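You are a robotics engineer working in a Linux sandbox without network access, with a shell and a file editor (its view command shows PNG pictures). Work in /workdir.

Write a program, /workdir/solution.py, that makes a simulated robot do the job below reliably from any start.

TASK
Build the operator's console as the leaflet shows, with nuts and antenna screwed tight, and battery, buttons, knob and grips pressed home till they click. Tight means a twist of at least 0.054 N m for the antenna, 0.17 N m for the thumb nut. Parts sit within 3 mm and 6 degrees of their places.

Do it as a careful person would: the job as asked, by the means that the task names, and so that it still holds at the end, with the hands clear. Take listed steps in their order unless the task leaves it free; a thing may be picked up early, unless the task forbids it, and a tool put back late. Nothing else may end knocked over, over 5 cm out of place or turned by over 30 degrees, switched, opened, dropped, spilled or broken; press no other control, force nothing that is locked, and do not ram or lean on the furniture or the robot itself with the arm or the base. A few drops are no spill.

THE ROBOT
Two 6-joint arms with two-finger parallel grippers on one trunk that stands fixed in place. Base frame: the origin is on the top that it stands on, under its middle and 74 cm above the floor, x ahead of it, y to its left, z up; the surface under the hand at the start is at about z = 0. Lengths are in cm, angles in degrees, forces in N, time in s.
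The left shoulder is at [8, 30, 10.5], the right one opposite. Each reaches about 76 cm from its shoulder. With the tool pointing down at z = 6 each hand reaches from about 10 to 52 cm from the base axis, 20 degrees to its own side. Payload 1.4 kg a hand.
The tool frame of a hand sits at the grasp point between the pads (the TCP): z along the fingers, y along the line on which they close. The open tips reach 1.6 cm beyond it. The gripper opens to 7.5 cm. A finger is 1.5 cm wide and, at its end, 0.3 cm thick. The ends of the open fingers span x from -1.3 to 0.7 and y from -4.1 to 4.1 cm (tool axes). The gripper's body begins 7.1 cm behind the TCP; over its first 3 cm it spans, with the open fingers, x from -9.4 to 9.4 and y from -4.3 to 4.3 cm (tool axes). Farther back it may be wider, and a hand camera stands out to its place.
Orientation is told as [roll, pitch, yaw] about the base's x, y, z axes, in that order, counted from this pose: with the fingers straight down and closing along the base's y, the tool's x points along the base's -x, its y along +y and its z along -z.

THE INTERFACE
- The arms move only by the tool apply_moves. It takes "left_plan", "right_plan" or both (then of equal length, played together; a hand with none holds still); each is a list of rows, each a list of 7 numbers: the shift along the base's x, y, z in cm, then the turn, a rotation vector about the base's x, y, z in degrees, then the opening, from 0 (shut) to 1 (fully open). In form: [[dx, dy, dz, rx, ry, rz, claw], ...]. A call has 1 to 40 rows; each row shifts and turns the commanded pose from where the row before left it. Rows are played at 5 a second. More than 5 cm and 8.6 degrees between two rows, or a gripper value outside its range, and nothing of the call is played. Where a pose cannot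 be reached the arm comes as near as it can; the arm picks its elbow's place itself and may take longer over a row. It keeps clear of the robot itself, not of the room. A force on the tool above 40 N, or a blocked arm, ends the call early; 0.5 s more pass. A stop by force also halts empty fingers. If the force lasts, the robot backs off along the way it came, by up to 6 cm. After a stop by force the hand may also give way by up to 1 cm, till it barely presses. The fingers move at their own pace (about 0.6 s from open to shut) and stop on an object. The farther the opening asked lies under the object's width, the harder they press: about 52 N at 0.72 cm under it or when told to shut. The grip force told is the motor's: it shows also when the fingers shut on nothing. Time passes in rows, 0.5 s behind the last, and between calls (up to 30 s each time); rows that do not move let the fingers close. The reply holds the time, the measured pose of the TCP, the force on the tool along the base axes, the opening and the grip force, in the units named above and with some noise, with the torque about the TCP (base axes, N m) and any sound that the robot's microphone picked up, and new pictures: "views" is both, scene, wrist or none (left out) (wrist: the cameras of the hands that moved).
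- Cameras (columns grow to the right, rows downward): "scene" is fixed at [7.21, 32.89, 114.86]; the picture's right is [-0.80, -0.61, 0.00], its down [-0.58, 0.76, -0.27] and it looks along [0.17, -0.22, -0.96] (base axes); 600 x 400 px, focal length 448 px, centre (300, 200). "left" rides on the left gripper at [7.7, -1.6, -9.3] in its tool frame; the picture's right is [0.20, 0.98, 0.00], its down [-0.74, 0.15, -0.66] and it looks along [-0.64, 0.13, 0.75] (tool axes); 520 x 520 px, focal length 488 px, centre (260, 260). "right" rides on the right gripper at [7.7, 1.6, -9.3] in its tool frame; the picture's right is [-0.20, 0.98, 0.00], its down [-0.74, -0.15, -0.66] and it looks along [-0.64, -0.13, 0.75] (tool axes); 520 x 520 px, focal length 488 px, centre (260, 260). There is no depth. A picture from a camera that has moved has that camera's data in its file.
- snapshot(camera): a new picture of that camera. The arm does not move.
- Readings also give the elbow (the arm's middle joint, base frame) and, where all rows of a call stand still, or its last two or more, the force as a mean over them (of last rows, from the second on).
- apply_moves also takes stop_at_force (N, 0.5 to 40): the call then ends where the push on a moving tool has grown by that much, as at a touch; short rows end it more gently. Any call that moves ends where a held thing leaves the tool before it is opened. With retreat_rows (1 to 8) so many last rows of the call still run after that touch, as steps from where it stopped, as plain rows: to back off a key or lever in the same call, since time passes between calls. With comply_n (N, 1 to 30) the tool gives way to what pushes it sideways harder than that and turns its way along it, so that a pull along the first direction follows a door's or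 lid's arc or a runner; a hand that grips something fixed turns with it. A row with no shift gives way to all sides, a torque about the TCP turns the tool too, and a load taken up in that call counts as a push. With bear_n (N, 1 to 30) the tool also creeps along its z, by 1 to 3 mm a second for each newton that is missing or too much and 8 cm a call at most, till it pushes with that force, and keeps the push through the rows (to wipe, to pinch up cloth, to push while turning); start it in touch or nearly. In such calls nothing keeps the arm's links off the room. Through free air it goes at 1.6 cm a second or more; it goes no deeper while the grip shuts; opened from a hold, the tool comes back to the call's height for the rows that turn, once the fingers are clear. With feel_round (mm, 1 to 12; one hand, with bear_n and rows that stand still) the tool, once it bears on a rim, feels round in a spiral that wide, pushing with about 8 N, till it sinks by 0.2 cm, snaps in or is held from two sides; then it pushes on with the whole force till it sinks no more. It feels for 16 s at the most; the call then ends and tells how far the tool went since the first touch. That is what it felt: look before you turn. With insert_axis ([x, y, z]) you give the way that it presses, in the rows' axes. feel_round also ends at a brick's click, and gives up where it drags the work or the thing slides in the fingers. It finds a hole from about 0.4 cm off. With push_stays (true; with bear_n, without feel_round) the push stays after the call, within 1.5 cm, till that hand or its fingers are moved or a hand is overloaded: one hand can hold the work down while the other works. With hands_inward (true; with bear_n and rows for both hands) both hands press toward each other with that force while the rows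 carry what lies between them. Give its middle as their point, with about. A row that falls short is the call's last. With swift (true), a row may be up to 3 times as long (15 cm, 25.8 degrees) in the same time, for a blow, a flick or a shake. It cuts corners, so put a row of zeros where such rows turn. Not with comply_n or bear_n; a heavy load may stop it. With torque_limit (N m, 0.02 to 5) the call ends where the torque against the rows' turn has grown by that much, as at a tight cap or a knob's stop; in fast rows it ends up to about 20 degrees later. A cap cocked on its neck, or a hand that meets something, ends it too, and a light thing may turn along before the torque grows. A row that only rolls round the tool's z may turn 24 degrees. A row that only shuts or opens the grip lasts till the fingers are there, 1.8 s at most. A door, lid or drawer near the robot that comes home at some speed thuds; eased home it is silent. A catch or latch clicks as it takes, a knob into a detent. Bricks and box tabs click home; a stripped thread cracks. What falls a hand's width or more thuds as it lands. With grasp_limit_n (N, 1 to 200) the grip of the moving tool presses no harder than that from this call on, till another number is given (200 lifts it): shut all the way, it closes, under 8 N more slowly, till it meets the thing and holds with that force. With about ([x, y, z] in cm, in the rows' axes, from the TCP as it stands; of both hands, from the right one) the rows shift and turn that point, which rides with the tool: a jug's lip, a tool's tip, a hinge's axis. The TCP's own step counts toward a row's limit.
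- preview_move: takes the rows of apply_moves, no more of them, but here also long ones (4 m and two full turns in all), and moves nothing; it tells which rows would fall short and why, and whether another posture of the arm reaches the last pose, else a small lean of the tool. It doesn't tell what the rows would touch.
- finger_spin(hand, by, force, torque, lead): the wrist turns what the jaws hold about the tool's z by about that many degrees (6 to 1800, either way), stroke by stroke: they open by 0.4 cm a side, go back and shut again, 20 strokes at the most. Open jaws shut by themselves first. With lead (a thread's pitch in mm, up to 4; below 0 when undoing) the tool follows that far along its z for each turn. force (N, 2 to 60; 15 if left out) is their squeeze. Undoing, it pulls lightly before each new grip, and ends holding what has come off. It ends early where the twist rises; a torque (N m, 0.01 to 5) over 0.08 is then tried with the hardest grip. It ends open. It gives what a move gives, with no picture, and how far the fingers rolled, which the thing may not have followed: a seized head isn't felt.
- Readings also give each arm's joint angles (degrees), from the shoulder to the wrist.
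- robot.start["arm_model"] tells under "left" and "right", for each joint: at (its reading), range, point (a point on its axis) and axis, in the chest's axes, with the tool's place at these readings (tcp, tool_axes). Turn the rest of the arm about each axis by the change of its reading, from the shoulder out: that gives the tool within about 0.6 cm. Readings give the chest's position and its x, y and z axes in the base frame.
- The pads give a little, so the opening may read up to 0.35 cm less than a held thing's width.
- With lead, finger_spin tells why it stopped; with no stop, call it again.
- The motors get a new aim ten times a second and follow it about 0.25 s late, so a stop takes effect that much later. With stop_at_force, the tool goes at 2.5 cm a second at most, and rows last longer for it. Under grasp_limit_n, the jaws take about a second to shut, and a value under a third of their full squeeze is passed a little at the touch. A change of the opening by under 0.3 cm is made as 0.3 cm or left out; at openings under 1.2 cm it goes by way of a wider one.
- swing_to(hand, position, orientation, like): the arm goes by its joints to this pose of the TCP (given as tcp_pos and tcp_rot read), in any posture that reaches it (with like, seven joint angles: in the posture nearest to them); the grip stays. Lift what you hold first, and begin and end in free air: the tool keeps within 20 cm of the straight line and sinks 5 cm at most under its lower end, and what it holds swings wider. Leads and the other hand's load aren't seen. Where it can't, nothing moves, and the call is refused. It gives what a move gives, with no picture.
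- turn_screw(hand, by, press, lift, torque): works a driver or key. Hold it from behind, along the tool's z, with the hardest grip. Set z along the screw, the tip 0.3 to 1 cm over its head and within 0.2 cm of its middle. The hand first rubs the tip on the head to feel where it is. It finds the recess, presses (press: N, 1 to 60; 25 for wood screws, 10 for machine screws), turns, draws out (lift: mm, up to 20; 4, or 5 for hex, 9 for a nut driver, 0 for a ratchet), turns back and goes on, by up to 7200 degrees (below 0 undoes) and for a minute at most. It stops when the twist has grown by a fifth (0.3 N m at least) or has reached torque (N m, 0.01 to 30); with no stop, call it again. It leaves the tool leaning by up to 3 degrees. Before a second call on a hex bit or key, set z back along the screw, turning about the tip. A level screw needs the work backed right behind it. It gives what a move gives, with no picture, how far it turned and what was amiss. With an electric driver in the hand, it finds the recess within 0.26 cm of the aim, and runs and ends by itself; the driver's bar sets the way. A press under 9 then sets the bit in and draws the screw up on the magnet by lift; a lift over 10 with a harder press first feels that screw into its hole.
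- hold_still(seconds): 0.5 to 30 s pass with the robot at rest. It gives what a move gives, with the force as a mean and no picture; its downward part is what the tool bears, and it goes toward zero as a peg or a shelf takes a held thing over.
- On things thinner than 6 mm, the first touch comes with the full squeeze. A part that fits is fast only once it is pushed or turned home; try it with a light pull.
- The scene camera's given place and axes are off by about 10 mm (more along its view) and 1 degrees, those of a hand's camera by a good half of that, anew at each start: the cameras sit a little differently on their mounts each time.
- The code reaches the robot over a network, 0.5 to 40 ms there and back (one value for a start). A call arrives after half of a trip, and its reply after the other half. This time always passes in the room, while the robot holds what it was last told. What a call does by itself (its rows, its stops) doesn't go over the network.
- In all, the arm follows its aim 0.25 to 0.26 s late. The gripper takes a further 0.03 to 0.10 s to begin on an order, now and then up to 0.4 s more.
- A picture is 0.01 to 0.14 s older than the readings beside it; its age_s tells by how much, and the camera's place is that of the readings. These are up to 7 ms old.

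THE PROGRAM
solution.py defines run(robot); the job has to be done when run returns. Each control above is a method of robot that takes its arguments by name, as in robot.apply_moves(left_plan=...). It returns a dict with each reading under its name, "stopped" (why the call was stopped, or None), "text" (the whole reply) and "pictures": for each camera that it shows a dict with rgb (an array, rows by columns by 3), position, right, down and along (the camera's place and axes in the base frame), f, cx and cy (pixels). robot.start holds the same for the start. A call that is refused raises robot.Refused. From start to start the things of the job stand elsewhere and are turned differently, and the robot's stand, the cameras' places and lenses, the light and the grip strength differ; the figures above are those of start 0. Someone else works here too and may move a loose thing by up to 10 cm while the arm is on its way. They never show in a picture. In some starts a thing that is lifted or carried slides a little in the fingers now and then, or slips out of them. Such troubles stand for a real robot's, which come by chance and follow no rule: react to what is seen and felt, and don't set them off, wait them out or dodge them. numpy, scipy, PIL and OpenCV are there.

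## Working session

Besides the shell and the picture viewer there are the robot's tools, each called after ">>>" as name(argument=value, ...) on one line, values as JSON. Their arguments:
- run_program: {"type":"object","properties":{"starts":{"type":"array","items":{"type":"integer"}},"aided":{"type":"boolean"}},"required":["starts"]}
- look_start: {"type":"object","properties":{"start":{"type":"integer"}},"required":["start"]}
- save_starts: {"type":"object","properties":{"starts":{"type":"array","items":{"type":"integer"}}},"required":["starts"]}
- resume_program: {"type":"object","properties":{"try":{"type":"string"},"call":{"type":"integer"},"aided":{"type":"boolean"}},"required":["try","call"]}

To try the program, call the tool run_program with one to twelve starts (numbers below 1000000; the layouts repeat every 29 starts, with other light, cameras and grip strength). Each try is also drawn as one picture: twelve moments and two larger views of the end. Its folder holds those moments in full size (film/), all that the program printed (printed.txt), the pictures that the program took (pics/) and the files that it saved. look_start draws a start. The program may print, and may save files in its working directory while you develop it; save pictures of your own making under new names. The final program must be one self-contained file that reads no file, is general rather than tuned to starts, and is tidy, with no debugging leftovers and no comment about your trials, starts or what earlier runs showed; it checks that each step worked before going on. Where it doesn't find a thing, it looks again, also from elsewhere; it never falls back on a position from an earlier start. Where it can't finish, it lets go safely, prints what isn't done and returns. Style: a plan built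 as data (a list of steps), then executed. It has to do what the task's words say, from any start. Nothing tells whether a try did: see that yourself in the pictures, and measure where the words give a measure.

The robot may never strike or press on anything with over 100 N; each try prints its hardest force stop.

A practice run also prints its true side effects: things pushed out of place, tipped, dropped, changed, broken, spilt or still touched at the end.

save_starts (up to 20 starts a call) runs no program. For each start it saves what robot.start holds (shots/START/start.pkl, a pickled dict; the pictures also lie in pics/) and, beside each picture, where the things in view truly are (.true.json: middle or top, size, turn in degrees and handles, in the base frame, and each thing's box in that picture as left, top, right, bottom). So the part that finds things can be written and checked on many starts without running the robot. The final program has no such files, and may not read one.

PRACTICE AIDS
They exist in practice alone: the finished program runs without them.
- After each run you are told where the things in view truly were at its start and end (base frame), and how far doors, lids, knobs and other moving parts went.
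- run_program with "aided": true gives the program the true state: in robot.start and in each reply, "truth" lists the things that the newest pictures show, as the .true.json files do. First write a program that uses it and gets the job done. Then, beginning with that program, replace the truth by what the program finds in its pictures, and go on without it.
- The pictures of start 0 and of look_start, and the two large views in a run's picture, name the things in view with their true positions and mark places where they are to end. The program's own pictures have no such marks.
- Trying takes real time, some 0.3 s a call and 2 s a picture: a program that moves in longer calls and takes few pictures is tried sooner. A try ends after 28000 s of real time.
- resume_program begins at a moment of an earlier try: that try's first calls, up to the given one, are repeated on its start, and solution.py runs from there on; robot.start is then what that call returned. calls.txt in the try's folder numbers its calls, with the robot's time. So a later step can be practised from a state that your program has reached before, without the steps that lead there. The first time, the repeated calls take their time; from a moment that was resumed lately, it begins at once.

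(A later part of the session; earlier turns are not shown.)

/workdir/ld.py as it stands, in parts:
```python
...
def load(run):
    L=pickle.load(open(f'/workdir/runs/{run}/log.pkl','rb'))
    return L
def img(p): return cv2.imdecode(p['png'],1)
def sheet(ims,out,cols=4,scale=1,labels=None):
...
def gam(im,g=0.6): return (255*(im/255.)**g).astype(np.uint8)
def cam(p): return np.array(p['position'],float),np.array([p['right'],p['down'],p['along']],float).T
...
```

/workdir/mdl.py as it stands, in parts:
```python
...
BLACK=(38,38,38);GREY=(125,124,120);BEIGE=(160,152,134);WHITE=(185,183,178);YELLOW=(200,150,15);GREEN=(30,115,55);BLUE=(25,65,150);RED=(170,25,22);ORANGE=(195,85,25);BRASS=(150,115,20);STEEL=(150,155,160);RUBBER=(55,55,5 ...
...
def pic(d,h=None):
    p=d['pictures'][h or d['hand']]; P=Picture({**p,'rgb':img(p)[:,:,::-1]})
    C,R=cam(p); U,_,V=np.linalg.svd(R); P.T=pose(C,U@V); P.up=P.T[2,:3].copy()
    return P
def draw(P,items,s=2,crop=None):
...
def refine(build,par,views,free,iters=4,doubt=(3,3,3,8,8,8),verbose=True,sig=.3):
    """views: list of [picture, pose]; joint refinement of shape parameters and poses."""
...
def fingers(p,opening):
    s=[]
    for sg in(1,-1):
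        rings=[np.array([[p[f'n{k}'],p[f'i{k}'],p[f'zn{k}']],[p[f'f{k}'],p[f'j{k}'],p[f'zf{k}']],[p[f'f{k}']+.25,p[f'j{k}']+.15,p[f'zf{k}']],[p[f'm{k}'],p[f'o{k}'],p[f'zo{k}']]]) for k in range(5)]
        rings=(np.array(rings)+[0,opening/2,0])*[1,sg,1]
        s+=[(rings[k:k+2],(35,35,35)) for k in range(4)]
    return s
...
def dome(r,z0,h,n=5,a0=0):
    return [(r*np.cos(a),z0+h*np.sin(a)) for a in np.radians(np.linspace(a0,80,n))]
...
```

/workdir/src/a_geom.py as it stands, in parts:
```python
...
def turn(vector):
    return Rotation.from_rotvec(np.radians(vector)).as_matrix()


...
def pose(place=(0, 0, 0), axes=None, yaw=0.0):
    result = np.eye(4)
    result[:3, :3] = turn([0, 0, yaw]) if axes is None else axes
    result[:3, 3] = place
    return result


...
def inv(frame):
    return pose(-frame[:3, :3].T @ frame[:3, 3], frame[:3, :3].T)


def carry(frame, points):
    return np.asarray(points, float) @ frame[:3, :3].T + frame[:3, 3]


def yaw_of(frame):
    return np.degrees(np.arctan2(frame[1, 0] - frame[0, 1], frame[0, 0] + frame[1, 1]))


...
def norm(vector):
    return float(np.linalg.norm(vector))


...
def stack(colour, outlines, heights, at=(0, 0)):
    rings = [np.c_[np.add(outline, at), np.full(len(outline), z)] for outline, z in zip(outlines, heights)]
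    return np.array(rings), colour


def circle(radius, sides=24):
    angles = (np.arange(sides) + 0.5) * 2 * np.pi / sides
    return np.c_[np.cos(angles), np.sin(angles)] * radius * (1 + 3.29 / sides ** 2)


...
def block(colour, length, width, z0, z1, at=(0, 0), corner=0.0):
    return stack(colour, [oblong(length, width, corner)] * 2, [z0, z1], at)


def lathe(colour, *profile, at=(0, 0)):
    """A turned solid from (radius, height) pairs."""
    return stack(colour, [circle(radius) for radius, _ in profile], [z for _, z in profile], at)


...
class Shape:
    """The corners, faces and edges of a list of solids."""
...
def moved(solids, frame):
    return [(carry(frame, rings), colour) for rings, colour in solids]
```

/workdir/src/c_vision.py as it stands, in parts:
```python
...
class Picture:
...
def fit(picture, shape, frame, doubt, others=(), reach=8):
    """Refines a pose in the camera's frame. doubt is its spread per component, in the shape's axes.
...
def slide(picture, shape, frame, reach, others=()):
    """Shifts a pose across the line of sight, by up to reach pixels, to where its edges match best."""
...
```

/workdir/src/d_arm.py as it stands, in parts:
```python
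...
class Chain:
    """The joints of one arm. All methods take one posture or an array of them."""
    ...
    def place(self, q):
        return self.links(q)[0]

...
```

```bash
cd /workdir && export OMP_NUM_THREADS=1 && cat > t13.py <<'EOF'
from rig import *
from ld import *
np.set_printoptions(precision=2,suppress=True,linewidth=200)
L=load('008_start2');c=Chain(L[0]['arm_model']['right'],np.array(L[0]['chest position']))
k=0
for a,d in zip(L,L[1:]):
    if d['tag'] in('servo','still'):
        k+=1
        if k<=30: print(d['tag'],round(d['clock']-a['clock'],1),'aim-q',d['aim']-d['q'],'dq',d['q']-a['q'],'err',d['q']-d['goal'],'tcp',norm(c.place(d['q'])[:3,3]-c.place(d['goal'])[:3,3]).__round__(2))
    elif d['tag'] in('ramp',): print('ramp',d['aim']-d['q'],d['q']-a['q'])
    elif d['tag'] in('down','press','push','in','back'): print(d['tag'],d.get('F'),d['aim']-d['q'],c.place(d['q'])[:3,3],d['right_force'],d.get('right_mean force'),d['right_torque'],d['stopped'])
sheet([gam(img(d['pictures']['right'])) for d in L if d['tag'] in('over','in','push','up') and d['pictures']][::3],'tmp/a.png',4,.7)
EOF
python t13.py
```

```text
servo 0.7 aim-q [ 0.33 -1.18  0.76 -0.85  0.67 -0.81] dq [ 0.03 -0.1   1.54 -2.23  0.39 -2.37] err [-0.03  0.33  0.08  0.08  0.22 -0.16] tcp 0.19
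servo 0.7 aim-q [ 0.28 -1.09 -0.8  -0.48 -0.95  0.62] dq [ 0.05 -0.42  0.02 -0.45 -0.01  0.35] err [ 0.02 -0.09  0.11 -0.37  0.22  0.19] tcp 0.11
servo 0.7 aim-q [ 0.35  0.72 -0.86  0.51 -0.62 -0.82] dq [-0.07  0.08 -0.04  0.49 -0.55 -0.17] err [-0.06 -0.01  0.06  0.12 -0.33  0.01] tcp 0.11
servo 0.7 aim-q [ 0.38  0.75 -0.93 -0.63  0.69 -0.75] dq [ 0.03 -0.03  0.01 -0.13  0.37 -0.07] err [-0.02 -0.04  0.08 -0.    0.04 -0.05] tcp 0.04
still 2.5 aim-q [ 0.4   0.7  -0.86 -0.62  0.6  -0.73] dq [-0.02  0.05 -0.07 -0.01  0.09 -0.02] err [-0.05  0.    0.   -0.01  0.14 -0.08] tcp 0.07
servo 0.9 aim-q [-0.57  0.95  0.8   0.71 -0.68  0.49] dq [-0.33  0.24  0.3   0.75 -0.59  0.98] err [ 0.27 -0.1   0.04  0.06 -0.21  0.49] tcp 0.23
servo 0.9 aim-q [-0.8   0.71  0.69 -0.49  0.74 -0.96] dq [-0.03  0.34  0.11 -0.19  0.21 -0.33] err [ 0.23  0.24  0.15 -0.14 -0.01  0.16] tcp 0.2
servo 1.0 aim-q [-0.73 -0.9  -0.75  0.61  0.51 -0.92] dq [-0.3  -0.05 -0.08  0.16  0.23 -0.2 ] err [-0.07  0.19  0.06  0.02  0.22 -0.04] tcp 0.14
servo 0.9 aim-q [ 0.01 -1.06 -0.8   0.6  -0.72  0.55] dq [ 0.3  -0.03 -0.01  0.01 -0.23  0.3 ] err [ 0.23  0.16  0.05  0.03 -0.01  0.26] tcp 0.16
still 2.5 aim-q [-0.   -1.   -0.8   0.64 -0.69  0.54] dq [ 0.01 -0.06 -0.   -0.04 -0.03  0.01] err [ 0.25  0.11  0.05 -0.01 -0.05  0.27] tcp 0.16
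servo 0.7 aim-q [-0.64 -1.55 -0.55  0.7   0.77 -1.19] dq [-1.58 -0.47 -2.16  1.57  0.26 -1.48] err [ 0.34  0.7  -0.29  0.06  0.12  0.21] tcp 0.26
servo 0.7 aim-q [-0.72 -1.43  1.   -0.84 -0.69 -0.94] dq [-0.26 -0.83 -0.01  0.15 -0.17 -0.46] err [ 0.08 -0.12 -0.3   0.21 -0.05 -0.25] tcp 0.19
servo 0.7 aim-q [-0.6   0.87  1.16 -0.84  0.5   0.85] dq [-0.2  -0.05  0.15 -0.21  0.28  0.2 ] err [-0.12 -0.17 -0.16  0.    0.23 -0.05] tcp 0.19
servo 0.7 aim-q [ 0.06  0.89  1.14 -0.77 -0.63  0.7 ] dq [ 0.3   0.15  0.17 -0.07 -0.33  0.2 ] err [ 0.18 -0.02  0.01 -0.07 -0.1   0.15] tcp 0.13
still 2.5 aim-q [ 0.06  0.88  1.11 -0.76 -0.54  0.7 ] dq [ 0.    0.01  0.04 -0.01 -0.09  0.  ] err [ 0.18 -0.02  0.05 -0.08 -0.19  0.15] tcp 0.15
servo 1.0 aim-q [ 0.43  1.03  0.87 -0.61  0.73  0.64] dq [ 1.66  0.25  1.37 -1.96  0.63  1.36] err [-0.13 -0.18 -0.03 -0.16  0.16  0.33] tcp 0.13
servo 0.9 aim-q [ 0.45  0.78  0.87  0.48 -0.64 -0.94] dq [ 0.1   0.43 -0.    0.3  -0.26 -0.2 ] err [-0.02  0.25 -0.03  0.15 -0.1   0.14] tcp 0.1
servo 0.9 aim-q [ 0.39 -0.9   0.78 -0.54  0.58 -0.74] dq [ 0.06 -0.06  0.09 -0.24  0.25 -0.34] err [ 0.03  0.2   0.06 -0.09  0.15 -0.2 ] tcp 0.12
servo 0.9 aim-q [ 0.45 -1.1  -0.67  0.44 -0.64  0.66] dq [-0.05  0.01 -0.08  0.28 -0.25  0.35] err [-0.02  0.2  -0.02  0.19 -0.1   0.14] tcp 0.1
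still 2.5 aim-q [ 0.4  -1.12 -0.6   0.39 -0.64  0.61] dq [ 0.05  0.02 -0.07  0.05 -0.    0.05] err [ 0.03  0.23 -0.09  0.24 -0.1   0.19] tcp 0.09
servo 0.7 aim-q [-0.54 -1.55 -0.7  -0.88 -0.63 -0.9 ] dq [-2.26 -1.32 -0.23 -0.46 -0.34 -0.35] err [ 0.25  0.71 -0.14  0.11 -0.26 -0.07] tcp 0.32
servo 0.7 aim-q [-0.59 -1.44  0.89 -0.63  0.83  0.86] dq [-0.19 -0.83 -0.05 -0.37  0.17  0.02] err [ 0.05 -0.11 -0.19 -0.25 -0.1  -0.05] tcp 0.22
servo 0.9 aim-q [-0.64  0.78  0.93  0.78  0.49  0.53] dq [-0.01  0.02  0.15  0.1   0.44  0.38] err [ 0.04 -0.1  -0.04 -0.15  0.34  0.33] tcp 0.11
servo 0.7 aim-q [-0.48  0.81  0.92  0.67 -0.89 -0.73] dq [-0.2   0.07  0.05  0.26 -0.19 -0.4 ] err [-0.16 -0.03  0.01  0.11  0.15 -0.07] tcp 0.14
still 2.5 aim-q [-0.44  0.81  0.87  0.6  -0.83 -0.69] dq [-0.04  0.    0.06  0.07 -0.06 -0.04] err [-0.2  -0.03  0.07  0.18  0.09 -0.11] tcp 0.17
servo 1.2 aim-q [ 0.46 -0.91 -1.08  0.51  0.79  0.76] dq [ 9.1  -1.32 -0.78  6.62  1.74  2.1 ] err [-0.16  0.1   0.24  0.25  0.1   0.21] tcp 0.24
servo 0.9 aim-q [ 0.46 -0.98 -0.9  -0.79 -0.55 -0.87] dq [ 0.16 -0.03 -0.42 -0.09 -0.29 -0.15] err [-0.    0.08 -0.18  0.16 -0.18  0.07] tcp 0.07
servo 0.9 aim-q [ 0.48 -1.1   0.79 -0.89  0.78 -0.52] dq [-0.02  0.04  0.07 -0.06  0.14 -0.42] err [-0.02  0.12 -0.11  0.1  -0.04 -0.35] tcp 0.03
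servo 0.9 aim-q [ 0.45 -1.17  0.84 -0.92  0.64  0.83] dq [ 0.04 -0.05  0.06 -0.06  0.18  0.33] err [ 0.01  0.07 -0.05  0.04  0.14 -0.02] tcp 0.04
still 2.5 aim-q [ 0.42 -1.13  0.81 -0.92  0.64  0.89] dq [ 0.03 -0.04  0.04 -0.01  0.   -0.07] err [ 0.04  0.03 -0.01  0.03  0.14 -0.09] tcp 0.03
ramp [ 0.09  0.73 -0.42 -0.48 -0.4  -0.34] [ 0.1   0.19  0.01  0.03 -0.02  0.  ]
ramp [ 0.23  0.91 -0.17 -0.25 -0.19 -0.11] [0.11 0.07 0.01 0.01 0.04 0.01]
ramp [ 0.42  1.09  0.09 -0.04  0.02  0.09] [ 0.06  0.07 -0.02  0.04  0.04  0.06]
ramp [0.34 0.91 0.34 0.14 0.18 0.3 ] [ 0.33  0.43 -0.    0.07  0.1   0.03]
ramp [0.5  1.22 0.48 0.44 0.43 0.56] [ 0.1  -0.06  0.12 -0.05  0.   -0.  ]
ramp [0.57 0.81 0.77 0.4  0.52 0.72] [ 0.18  0.66 -0.04  0.29  0.16  0.09]
ramp [0.49 0.8  0.81 0.51 0.73 0.83] [0.33 0.26 0.22 0.15 0.04 0.14]
ramp [0.42 0.98 0.63 0.6  0.52 0.74] [0.33 0.07 0.43 0.16 0.47 0.34]
ramp [0.55 1.14 0.81 0.51 0.7  0.57] [0.11 0.08 0.07 0.34 0.06 0.42]
ramp [0.7  1.15 0.73 0.73 0.84 0.7 ] [0.1  0.24 0.32 0.03 0.12 0.12]
ramp [0.59 1.04 0.79 0.7  0.79 0.66] [0.36 0.36 0.2  0.28 0.3  0.29]
ramp [0.43 0.93 0.92 0.53 0.62 0.56] [0.41 0.37 0.11 0.42 0.42 0.35]
ramp [0.15 0.62 0.67 0.25 0.35 0.18] [0.03 0.06 0.   0.03 0.02 0.13]
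ramp [-0.06  0.35  0.42  0.02  0.09 -0.03] [-0.04  0.02  0.   -0.02  0.   -0.04]
ramp [-0.14  0.17  0.11 -0.15 -0.13 -0.21] [-0.17 -0.07  0.06 -0.08 -0.03 -0.08]
ramp [-0.3  -0.04 -0.15 -0.33 -0.34 -0.47] [-0.09 -0.04  0.02 -0.07 -0.04  0.01]
ramp [-0.45 -0.32 -0.34 -0.46 -0.43 -0.71] [-0.1   0.03 -0.06 -0.12 -0.16 -0.01]
ramp [-0.6  -0.64 -0.48 -0.6  -0.53 -0.85] [-0.1   0.08 -0.12 -0.11 -0.15 -0.11]
ramp [-0.62 -0.8  -0.8  -0.59 -0.68 -0.96] [-0.23 -0.09  0.07 -0.26 -0.09 -0.14]
ramp [-0.68 -1.03 -1.06 -0.48 -0.84 -0.7 ] [-0.2  -0.02  0.01 -0.36 -0.1  -0.51]
ramp [-0.69 -0.98 -1.3  -0.39 -0.84 -0.79] [-0.24 -0.3  -0.01 -0.34 -0.24 -0.16]
ramp [-0.68 -1.22 -1.34 -0.63 -0.9  -0.88] [-0.26 -0.01 -0.21 -0.01 -0.19 -0.17]
ramp [-0.68 -1.15 -1.22 -0.64 -0.79 -0.95] [-0.25 -0.32 -0.37 -0.24 -0.36 -0.18]
ramp [-0.63 -1.23 -1.21 -0.64 -0.68 -0.58] [-0.3  -0.18 -0.26 -0.25 -0.36 -0.62]
ramp [-0.33 -0.9  -0.93 -0.4  -0.39 -0.27] [-0.06 -0.08 -0.03  0.01 -0.04 -0.06]
ramp [-0.09 -0.62 -0.69 -0.17 -0.14 -0.04] [ 0.01 -0.03  0.01  0.02 -0.    0.01]
ramp [-0.03 -0.39 -0.44  0.04 -0.02  0.21] [ 0.2   0.02 -0.01  0.04  0.13 -0.  ]
ramp [ 0.08 -0.18 -0.21  0.26  0.19  0.42] [0.14 0.04 0.02 0.03 0.04 0.04]
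ramp [0.32 0.05 0.03 0.54 0.45 0.46] [ 0.01  0.01  0.01 -0.03 -0.01  0.21]
ramp [0.47 0.26 0.29 0.67 0.53 0.71] [ 0.1   0.04 -0.01  0.11  0.17  0.  ]
ramp [0.47 0.51 0.54 0.83 0.53 0.8 ] [0.25 0.01 0.01 0.09 0.25 0.16]
ramp [0.75 0.8  0.5  0.78 0.78 0.97] [-0.03 -0.04  0.28  0.3  -0.    0.08]
ramp [0.39 1.06 0.7  0.73 0.6  0.71] [ 0.61 -0.02  0.06  0.3   0.43  0.52]
ramp [0.61 1.26 0.4  0.86 0.78 0.9 ] [0.04 0.05 0.55 0.12 0.07 0.06]
ramp [0.43 0.89 0.69 0.8  0.61 0.78] [ 0.43  0.62 -0.04  0.31  0.43  0.37]
ramp [0.62 1.08 0.75 0.7  0.74 0.96] [0.05 0.05 0.19 0.35 0.12 0.08]
down None [-0.34 -1.29  0.82 -0.28  0.04  0.76] [ 24.25 -38.01   4.9 ] [1.8, 0.1, 1.2] [1.6, 0.01, 0.42] [0.0, 0.02, 0.03] None
down None [-0.26  0.19  0.93 -0.71  0.05  0.84] [ 24.3  -38.06   3.42] [0.2, 0.7, 1.3] None [0.01, 0.02, 0.04] None
down None [-0.24  0.14  1.02 -0.53  0.02  0.75] [ 24.42 -38.11   2.92] [0.6, -0.3, 1.8] None [0.01, 0.0, 0.05] None
down None [-0.16  0.56  0.97 -0.7   0.09  0.83] [ 24.38 -38.11   2.54] [-0.2, 1.0, 1.3] None [0.04, 0.0, 0.03] None
down None [-0.17  0.43  1.05 -0.66  0.09  0.83] [ 24.44 -38.13   2.02] [-0.2, 0.5, 1.8] None [0.05, 0.03, 0.02] None
down None [-0.27  0.73  0.89 -0.98  0.02  0.73] [ 24.28 -38.05   1.58] [0.4, -0.7, 4.5] None [0.0, 0.02, 0.04] None
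down None [-0.28  1.3   1.6  -2.26  0.02  0.72] [ 24.29 -38.05   1.57] [1.4, 0.0, 8.8] None [0.01, 0.03, 0.06] None
press 2 [-0.14  0.29  0.31 -0.52 -0.17  0.06] [ 24.31 -38.01   1.6 ] [1.3, -0.2, 3.8] [0.85, 0.27, 4.91] [0.0, -0.01, -0.01] None
press 5 [-0.03  0.71  0.65 -1.09 -0.31  0.07] [ 24.31 -38.01   1.58] [-0.5, 0.5, 5.4] [0.31, -0.06, 4.45] [-0.01, 0.01, -0.01] None
press 10 [-0.04  1.3   1.32 -2.17 -0.65  0.06] [ 24.32 -37.98   1.56] [1.3, 0.5, 10.2] [0.76, 0.01, 8.07] [0.02, 0.07, 0.0] None
press 15 [-0.21  1.93  1.96 -3.22 -1.09  0.11] [ 24.34 -37.93   1.54] [0.5, -0.3, 14.0] [-0.43, -0.08, 13.1] [0.04, 0.09, 0.01] None
press 20 [-0.24  2.5   2.62 -4.24 -1.53  0.07] [ 24.36 -37.92   1.51] [0.7, -1.2, 18.8] [0.16, -0.54, 17.96] [0.05, 0.14, 0.03] None
press 25 [-0.09  3.08  3.3  -5.32 -1.87  0.14] [ 24.35 -37.95   1.49] [-0.3, -0.4, 23.7] [0.63, -0.28, 22.87] [0.04, 0.15, 0.04] None
press 30 [-0.07  3.62  3.62 -6.36 -2.36  0.16] [ 24.14 -37.9    1.34] [-0.2, 0.1, 27.2] [0.77, 0.06, 26.94] [0.03, 0.18, 0.0] None
press 20 [-0.23  2.54  2.58 -4.24 -1.53  0.09] [ 24.34 -37.92   1.51] [0.4, -0.6, 21.9] [0.38, 0.1, 22.1] [0.04, 0.02, 0.01] None
press 10 [ 0.05  1.27  1.35 -2.17 -0.65  0.16] [ 24.32 -38.02   1.56] [-0.7, 0.4, 10.6] [-0.47, 0.97, 11.36] [-0.01, 0.0, 0.04] None
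press 0 [-0.05  0.02  0.09 -0.1   0.    0.05] [ 24.31 -38.04   1.61] [1.1, 0.0, 2.4] [0.75, 0.18, 3.77] [0.0, -0.01, -0.01] None
in None [-0.45  0.76  0.65 -1.14  0.55 -0.15] [ 30.85 -21.15   4.84] [0.4, 0.8, 1.4] None [0.0, 0.01, 0.01] None
push None [-0.93 -0.01  1.26 -0.76  1.52 -1.04] [ 31.15 -21.99   4.72] [1.1, 4.0, 3.3] [1.27, 3.19, 3.2] [-0.04, -0.05, -0.01] None
push None [-1.47 -0.43  1.66 -0.68  3.67 -1.59] [ 31.18 -22.07   4.74] [2.1, 5.8, 4.6] [2.14, 5.76, 4.59] [0.0, -0.07, 0.0] None
push None [-1.92 -0.58  1.66 -0.34  5.98 -2.19] [ 31.18 -22.16   4.74] [1.7, 7.8, 4.8] [1.61, 8.09, 4.58] [-0.04, -0.08, 0.02] None
push None [-1.75 -0.56  1.62 -0.15  6.95 -2.22] [ 31.31 -22.96   4.75] [1.6, 8.8, 5.1] [1.68, 8.6, 5.14] [-0.12, -0.01, 0.05] None
push None [-1.88 -0.38  1.56 -0.14  7.23 -2.35] [ 31.37 -23.83   4.8 ] [2.0, 8.8, 5.0] [1.86, 8.08, 4.26] [-0.08, -0.02, 0.03] None
push None [-1.36 -0.25  1.56 -0.22  6.72 -2.  ] [ 31.52 -25.25   4.82] [2.4, 7.1, 5.8] [2.41, 6.93, 5.77] [-0.07, 0.0, 0.03] None
push None [-1.77 -0.03  1.25 -0.07  7.34 -2.31] [ 31.48 -25.89   4.8 ] [3.6, 9.7, 5.6] [2.43, 9.2, 5.39] [-0.13, -0.04, 0.02] None
back None [ 0.6   0.9  -1.16  0.28  0.92  1.6 ] [ 30.59 -22.24   4.18] [-2.6, -1.5, -0.2] None [0.01, 0.01, 0.07] None
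```

View /workdir/tmp/a.png

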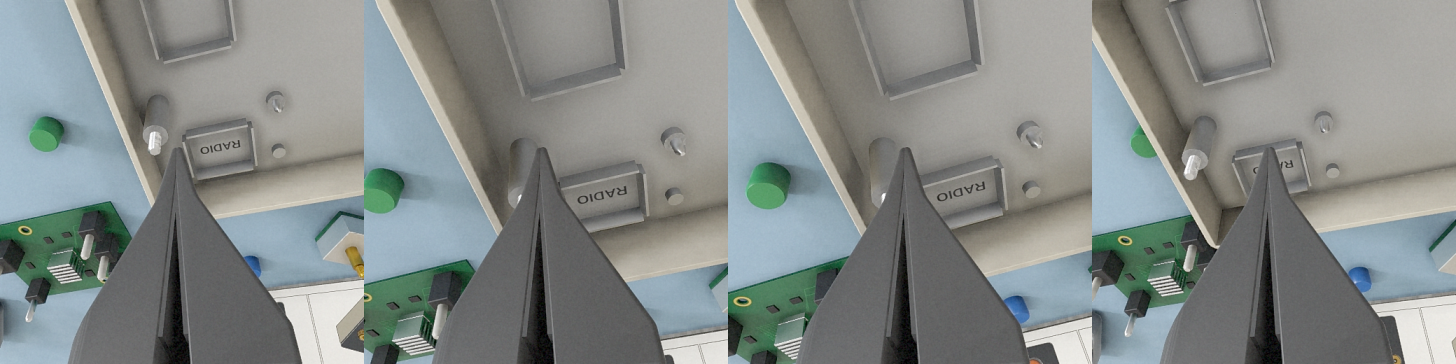

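```bash
cd /workdir && export OMP_NUM_THREADS=1 && cat > t14.py <<'EOF'
from mdl import *
import pickle,sys
ims=[];S=list(map(int,sys.argv[1:]))
for s in S:
    d=pickle.load(open(f'shots/{s}/start.pkl','rb'));p=d['pictures']['scene'];C,R=cam(p);k=4
    Y,X=np.meshgrid(80-np.arange(160*k)/k,80-np.arange(90*k)/k);Q=(np.stack([X,Y,0*X],-1)-C)@R
    o=cv2.remap(gam(p['rgb'][:,:,::-1].copy()),(p['cx']-.5+p['f']*Q[...,0]/Q[...,2]).astype('f4'),(p['cy']-.5+p['f']*Q[...,1]/Q[...,2]).astype('f4'),cv2.INTER_CUBIC)
    for x in range(0,80,10):
        for y in range(-70,80,10): cv2.circle(o,((80-y)*k,(80-x)*k),2 if x in(0,60) or y==0 else 1,(0,0,255),-1)
    ims.append(o)
sheet(ims,'tmp/a.png',3,labels=S)
EOF
python t14.py 0 1 3 5 8 11 12 14 17 23 27 28
```

```text
(no output)
```

View /workdir/tmp/a.png

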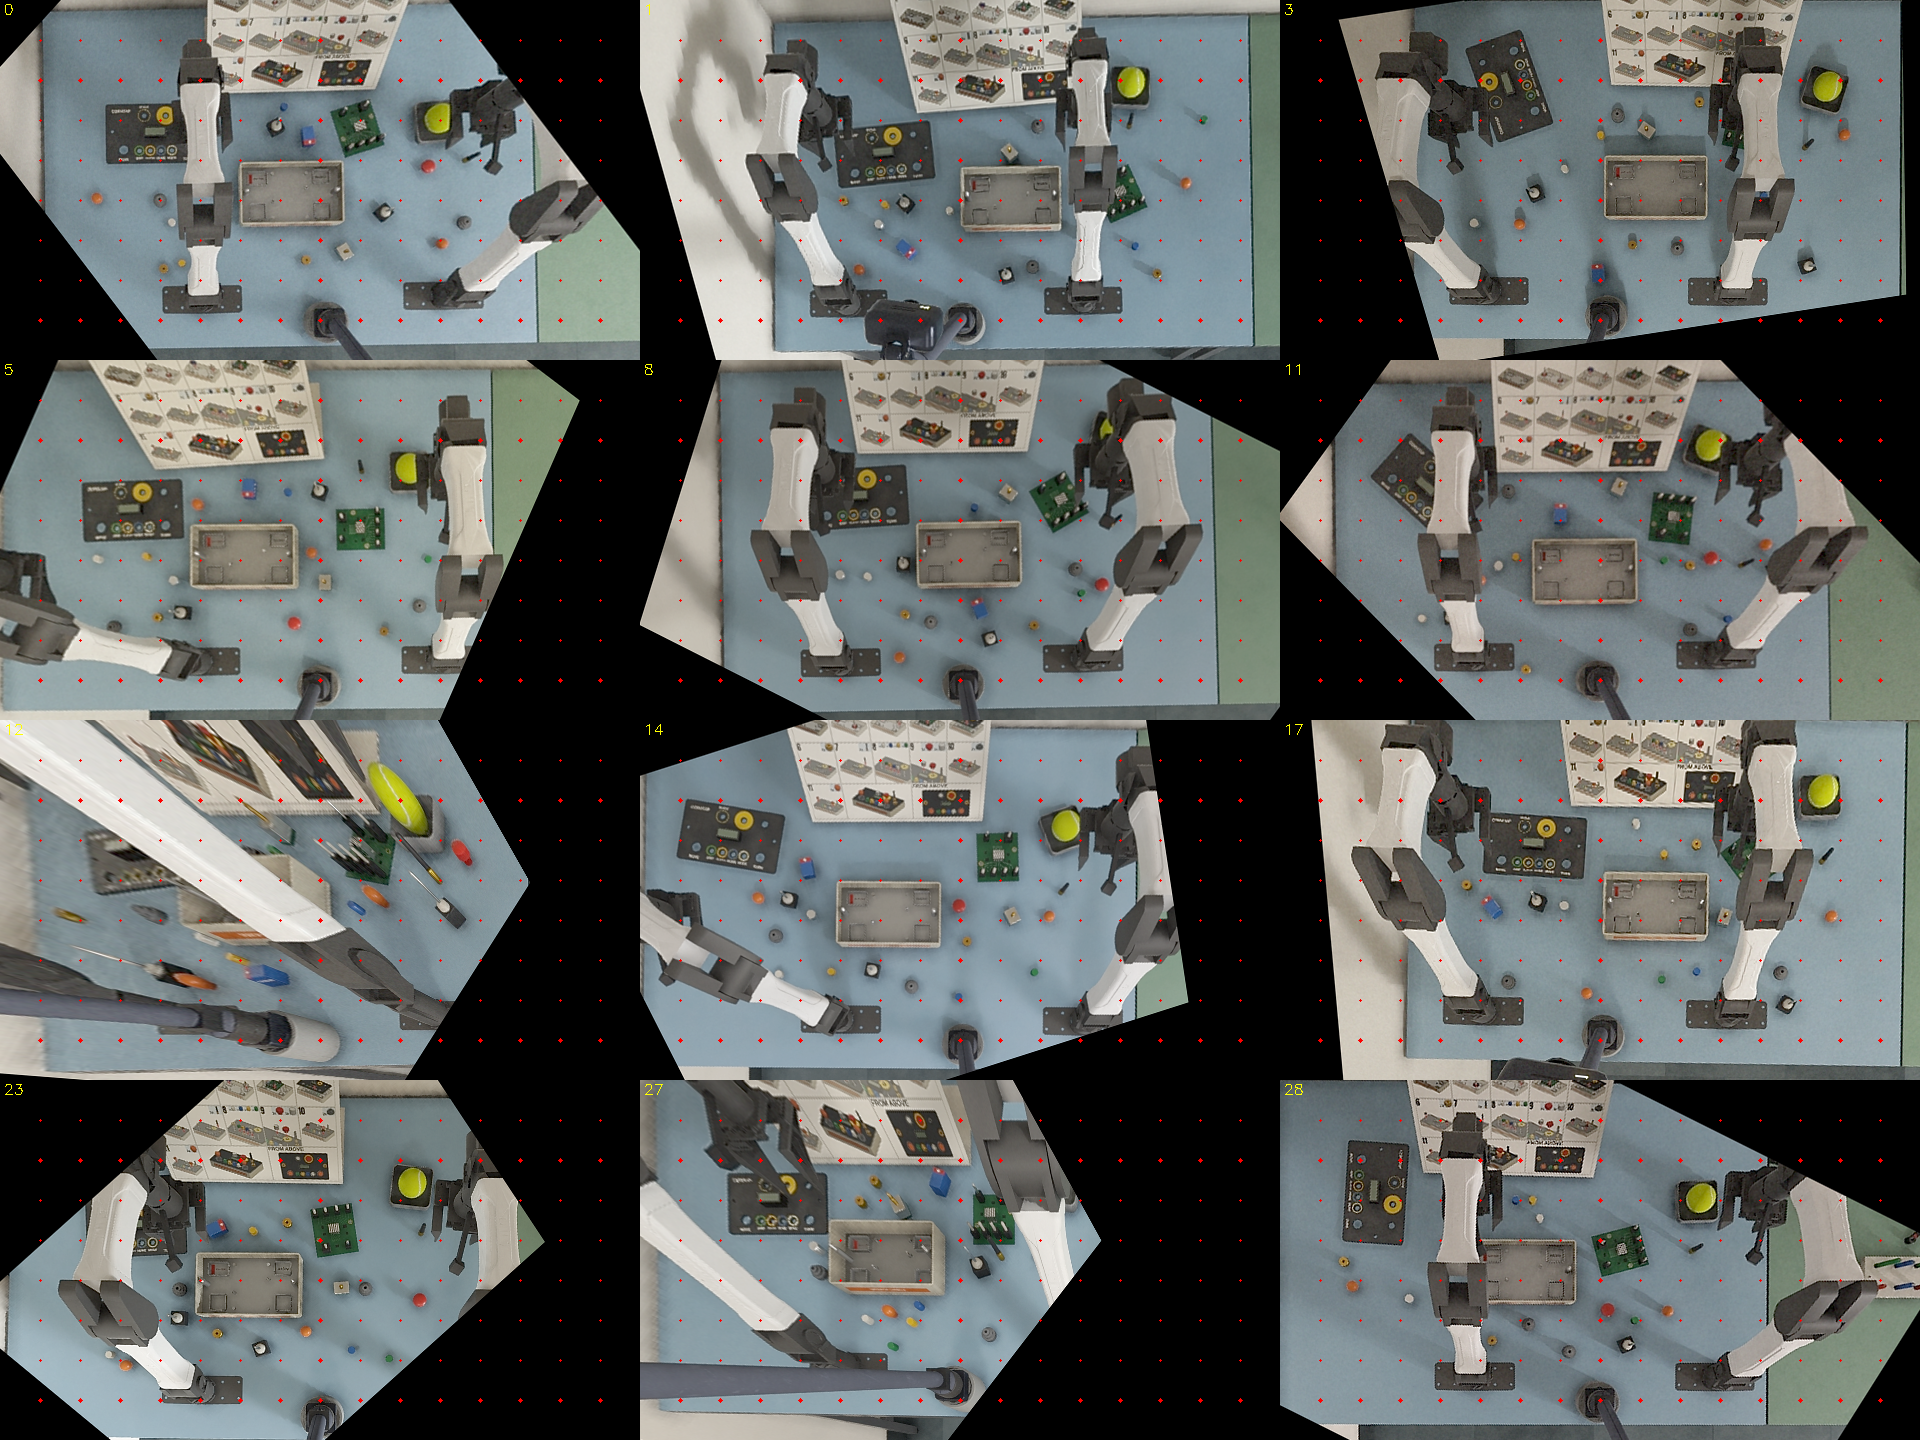

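```bash
cd /workdir && export OMP_NUM_THREADS=1 && cat > t15.py <<'EOF'
from mdl import *
import pickle
cams=pickle.load(open('tmp/cams.pkl','rb'));LL={r:load(r) for r in{c[0] for c in cams}}
cs=pickle.load(open('tmp/cases.pkl','rb'))
ims=[];lab=[]
for off in([24,21,3],[24,-21,3],[20,-42,3],[10,58,3]):
    c=[]
    for k,(r,i,C,M) in enumerate(cams):
        s=int(r.split('start')[1]);p=np.array([*cs[s][:2],0])+off;v=carry(inv(C),p);px=260+487*v[:2]/v[2]
        if v[2]>5 and 110<px[0]<410 and 60<px[1]<440: c.append((v[2],k))
    for _,k in sorted(c)[:4]:
        r,i,C,M=cams[k];d=LL[r][i];ims.append(gam(img(d['pictures'][d['hand']])));lab.append(k)
sheet(ims,'tmp/a.png',4,.8,lab)
EOF
python t15.py
```

```text
(no output)
```

View /workdir/tmp/a.png

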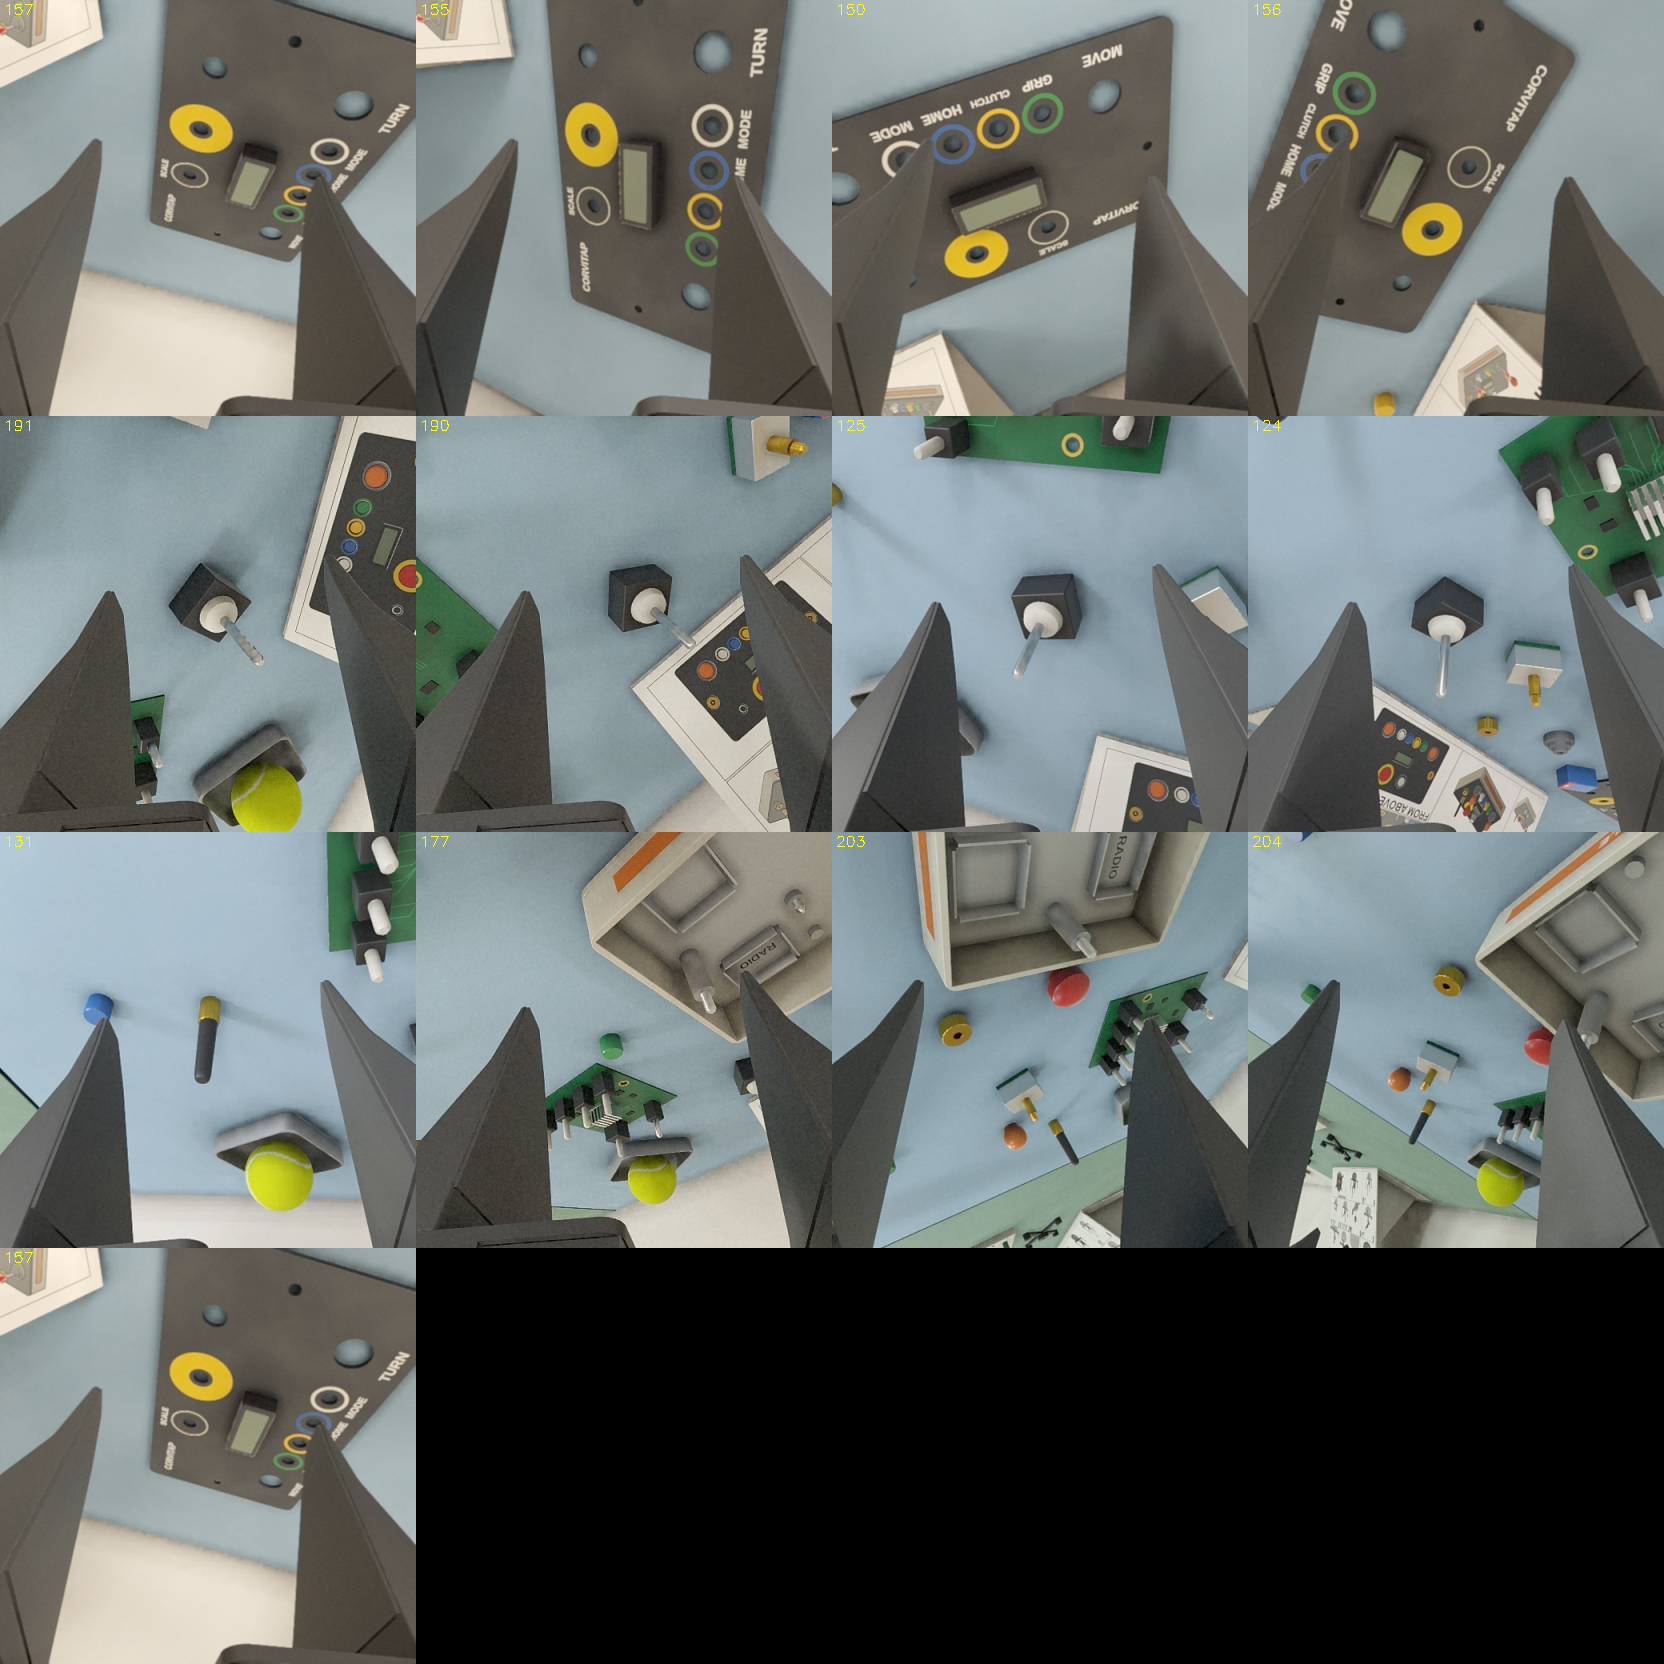

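```bash
cd /workdir && export OMP_NUM_THREADS=1 && cat > t16.py <<'EOF'
from mdl import *
import pickle
np.set_printoptions(precision=1,suppress=True,linewidth=160)
cs=pickle.load(open('tmp/cases.pkl','rb'));cams=pickle.load(open('tmp/cams.pkl','rb'));LL={r:load(r) for r in{c[0] for c in cams}}
FI=pickle.load(open('tmp/fing.pkl','rb'))
PAPER=(190,185,175);LIME=(150,170,10)
def leaf(p): return moved([block(PAPER,p['W'],p['L'],-.3,0,(0,p['L']/2)),block(BLACK,p['pw'],p['pl'],0,.004,(p['px'],p['py']))],pose([0,0,p['z']],turn([p['a'],0,0])))
def dish(p): return [block((70,70,70),p['w'],p['w'],0,p['h'],corner=1.5),lathe(LIME,*dome(p['r'],p['z'],p['r'],10,-55))]
for name,build,par,free,offs in(('leaf',leaf,dict(W=42,L=30,z=.5,a=40,pw=11,pl=6.8,px=12.5,py=5.3),['W','L','a','pw','pl','px','py'],[[24,0]]),('dish',dish,dict(w=10,h=2.5,r=3.3,z=3.6),['w','h','z'],[[20,-42]])):
  for rnd in range(2):
    V=[];sh=Shape(build(par));rel=[]
    for s in range(29):
        if s==12: continue
        d=pickle.load(open(f'shots/{s}/start.pkl','rb'));p=d['pictures']['scene'];P=Picture(p);C,R=cam(p);U,_,Vv=np.linalg.svd(R);T=pose(C,U@Vv);P.up=T[2,:3]
        c=sorted((slide(P,sh,inv(T)@pose([*np.add(cs[s][:2],o),0],yaw=y),30) for o in offs for y in range(-98,-81,2)),key=lambda a:-a[1])
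        F,sc,_=max((fit(P,sh,F,[2,2,.3,.3,.3,3],reach=8) for F,_ in c[:3]),key=lambda a:a[1])
        W=T@F;g=C-(W[:3,3]-C)*C[2]/(W[2,3]-C[2])
        if sc>.4+.1*rnd: V.append([P,F]);rel.append([*(g[:2]-cs[s][:2]),yaw_of(W)-cs[s][2],sc*10])
        for r,i,Cm,M in cams:
            if r!=f'007_start{s}' or sc<.4 or rnd==0: continue
            v=carry(inv(Cm),g+[3,0,2]);px=260+487*v[:2]/v[2]
            if 5<v[2]<45 and 60<px[0]<460 and 0<px[1]<480:
                d=LL[r][i];Q=pic(d);Q.hand=[(Shape(fingers(FI,7.5)),inv(M))];F2,_=slide(Q,sh,inv(Cm)@pose(g,yaw=yaw_of(W)),40);F2,s2,_=fit(Q,sh,F2,[1,1,.5,.3,.3,3],reach=10)
                if s2>.5: V.append([Q,F2])
    par=refine(build,par,V,free,iters=8,doubt=[1,1,.1,.1,.1,2],sig=2)
  rel=np.array(rel);print(rel.min(0),rel.mean(0),rel.max(0),len(rel))
  sh=Shape(build(par));globals()[name+'i']=[cv2.resize(draw(v[0],[(sh,v[1])],2),None,fx=.45,fy=.45,interpolation=cv2.INTER_AREA) for v in V[::len(V)//3][:3]]
sheet(leafi+dishi,'tmp/a.png',3)
EOF
time python t16.py
```

```text
score [0.4 0.6 0.6 0.8] 28
W=41.985?, L=29.321, a=46.861?, pw=11.266?, pl=7.401?, px=12.166, py=4.765
score [0.5 0.7 0.8 1. ] 39
W=41.822, L=29.646, a=57.006?, pw=11.235, pl=7.924, px=11.987, py=5.087
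[21.8 -7.  -1.8  5. ] [24.8  0.   0.8  6.5] [26.7  7.6  5.7  8.4] 27
score [0.4 0.5 0.6 0.8] 25
w=9.955, h=2.518?, z=4.507?
score [0.5 0.6 0.6 0.8] 16
w=9.930, h=2.541?, z=4.465?
[ 17.1 -45.  -15.1   5. ] [ 22.1 -39.5   0.6   6.5] [ 26.6 -32.1  14.    8.1] 15
real	0m11.107s
user	0m10.663s
sys	0m0.416s
```

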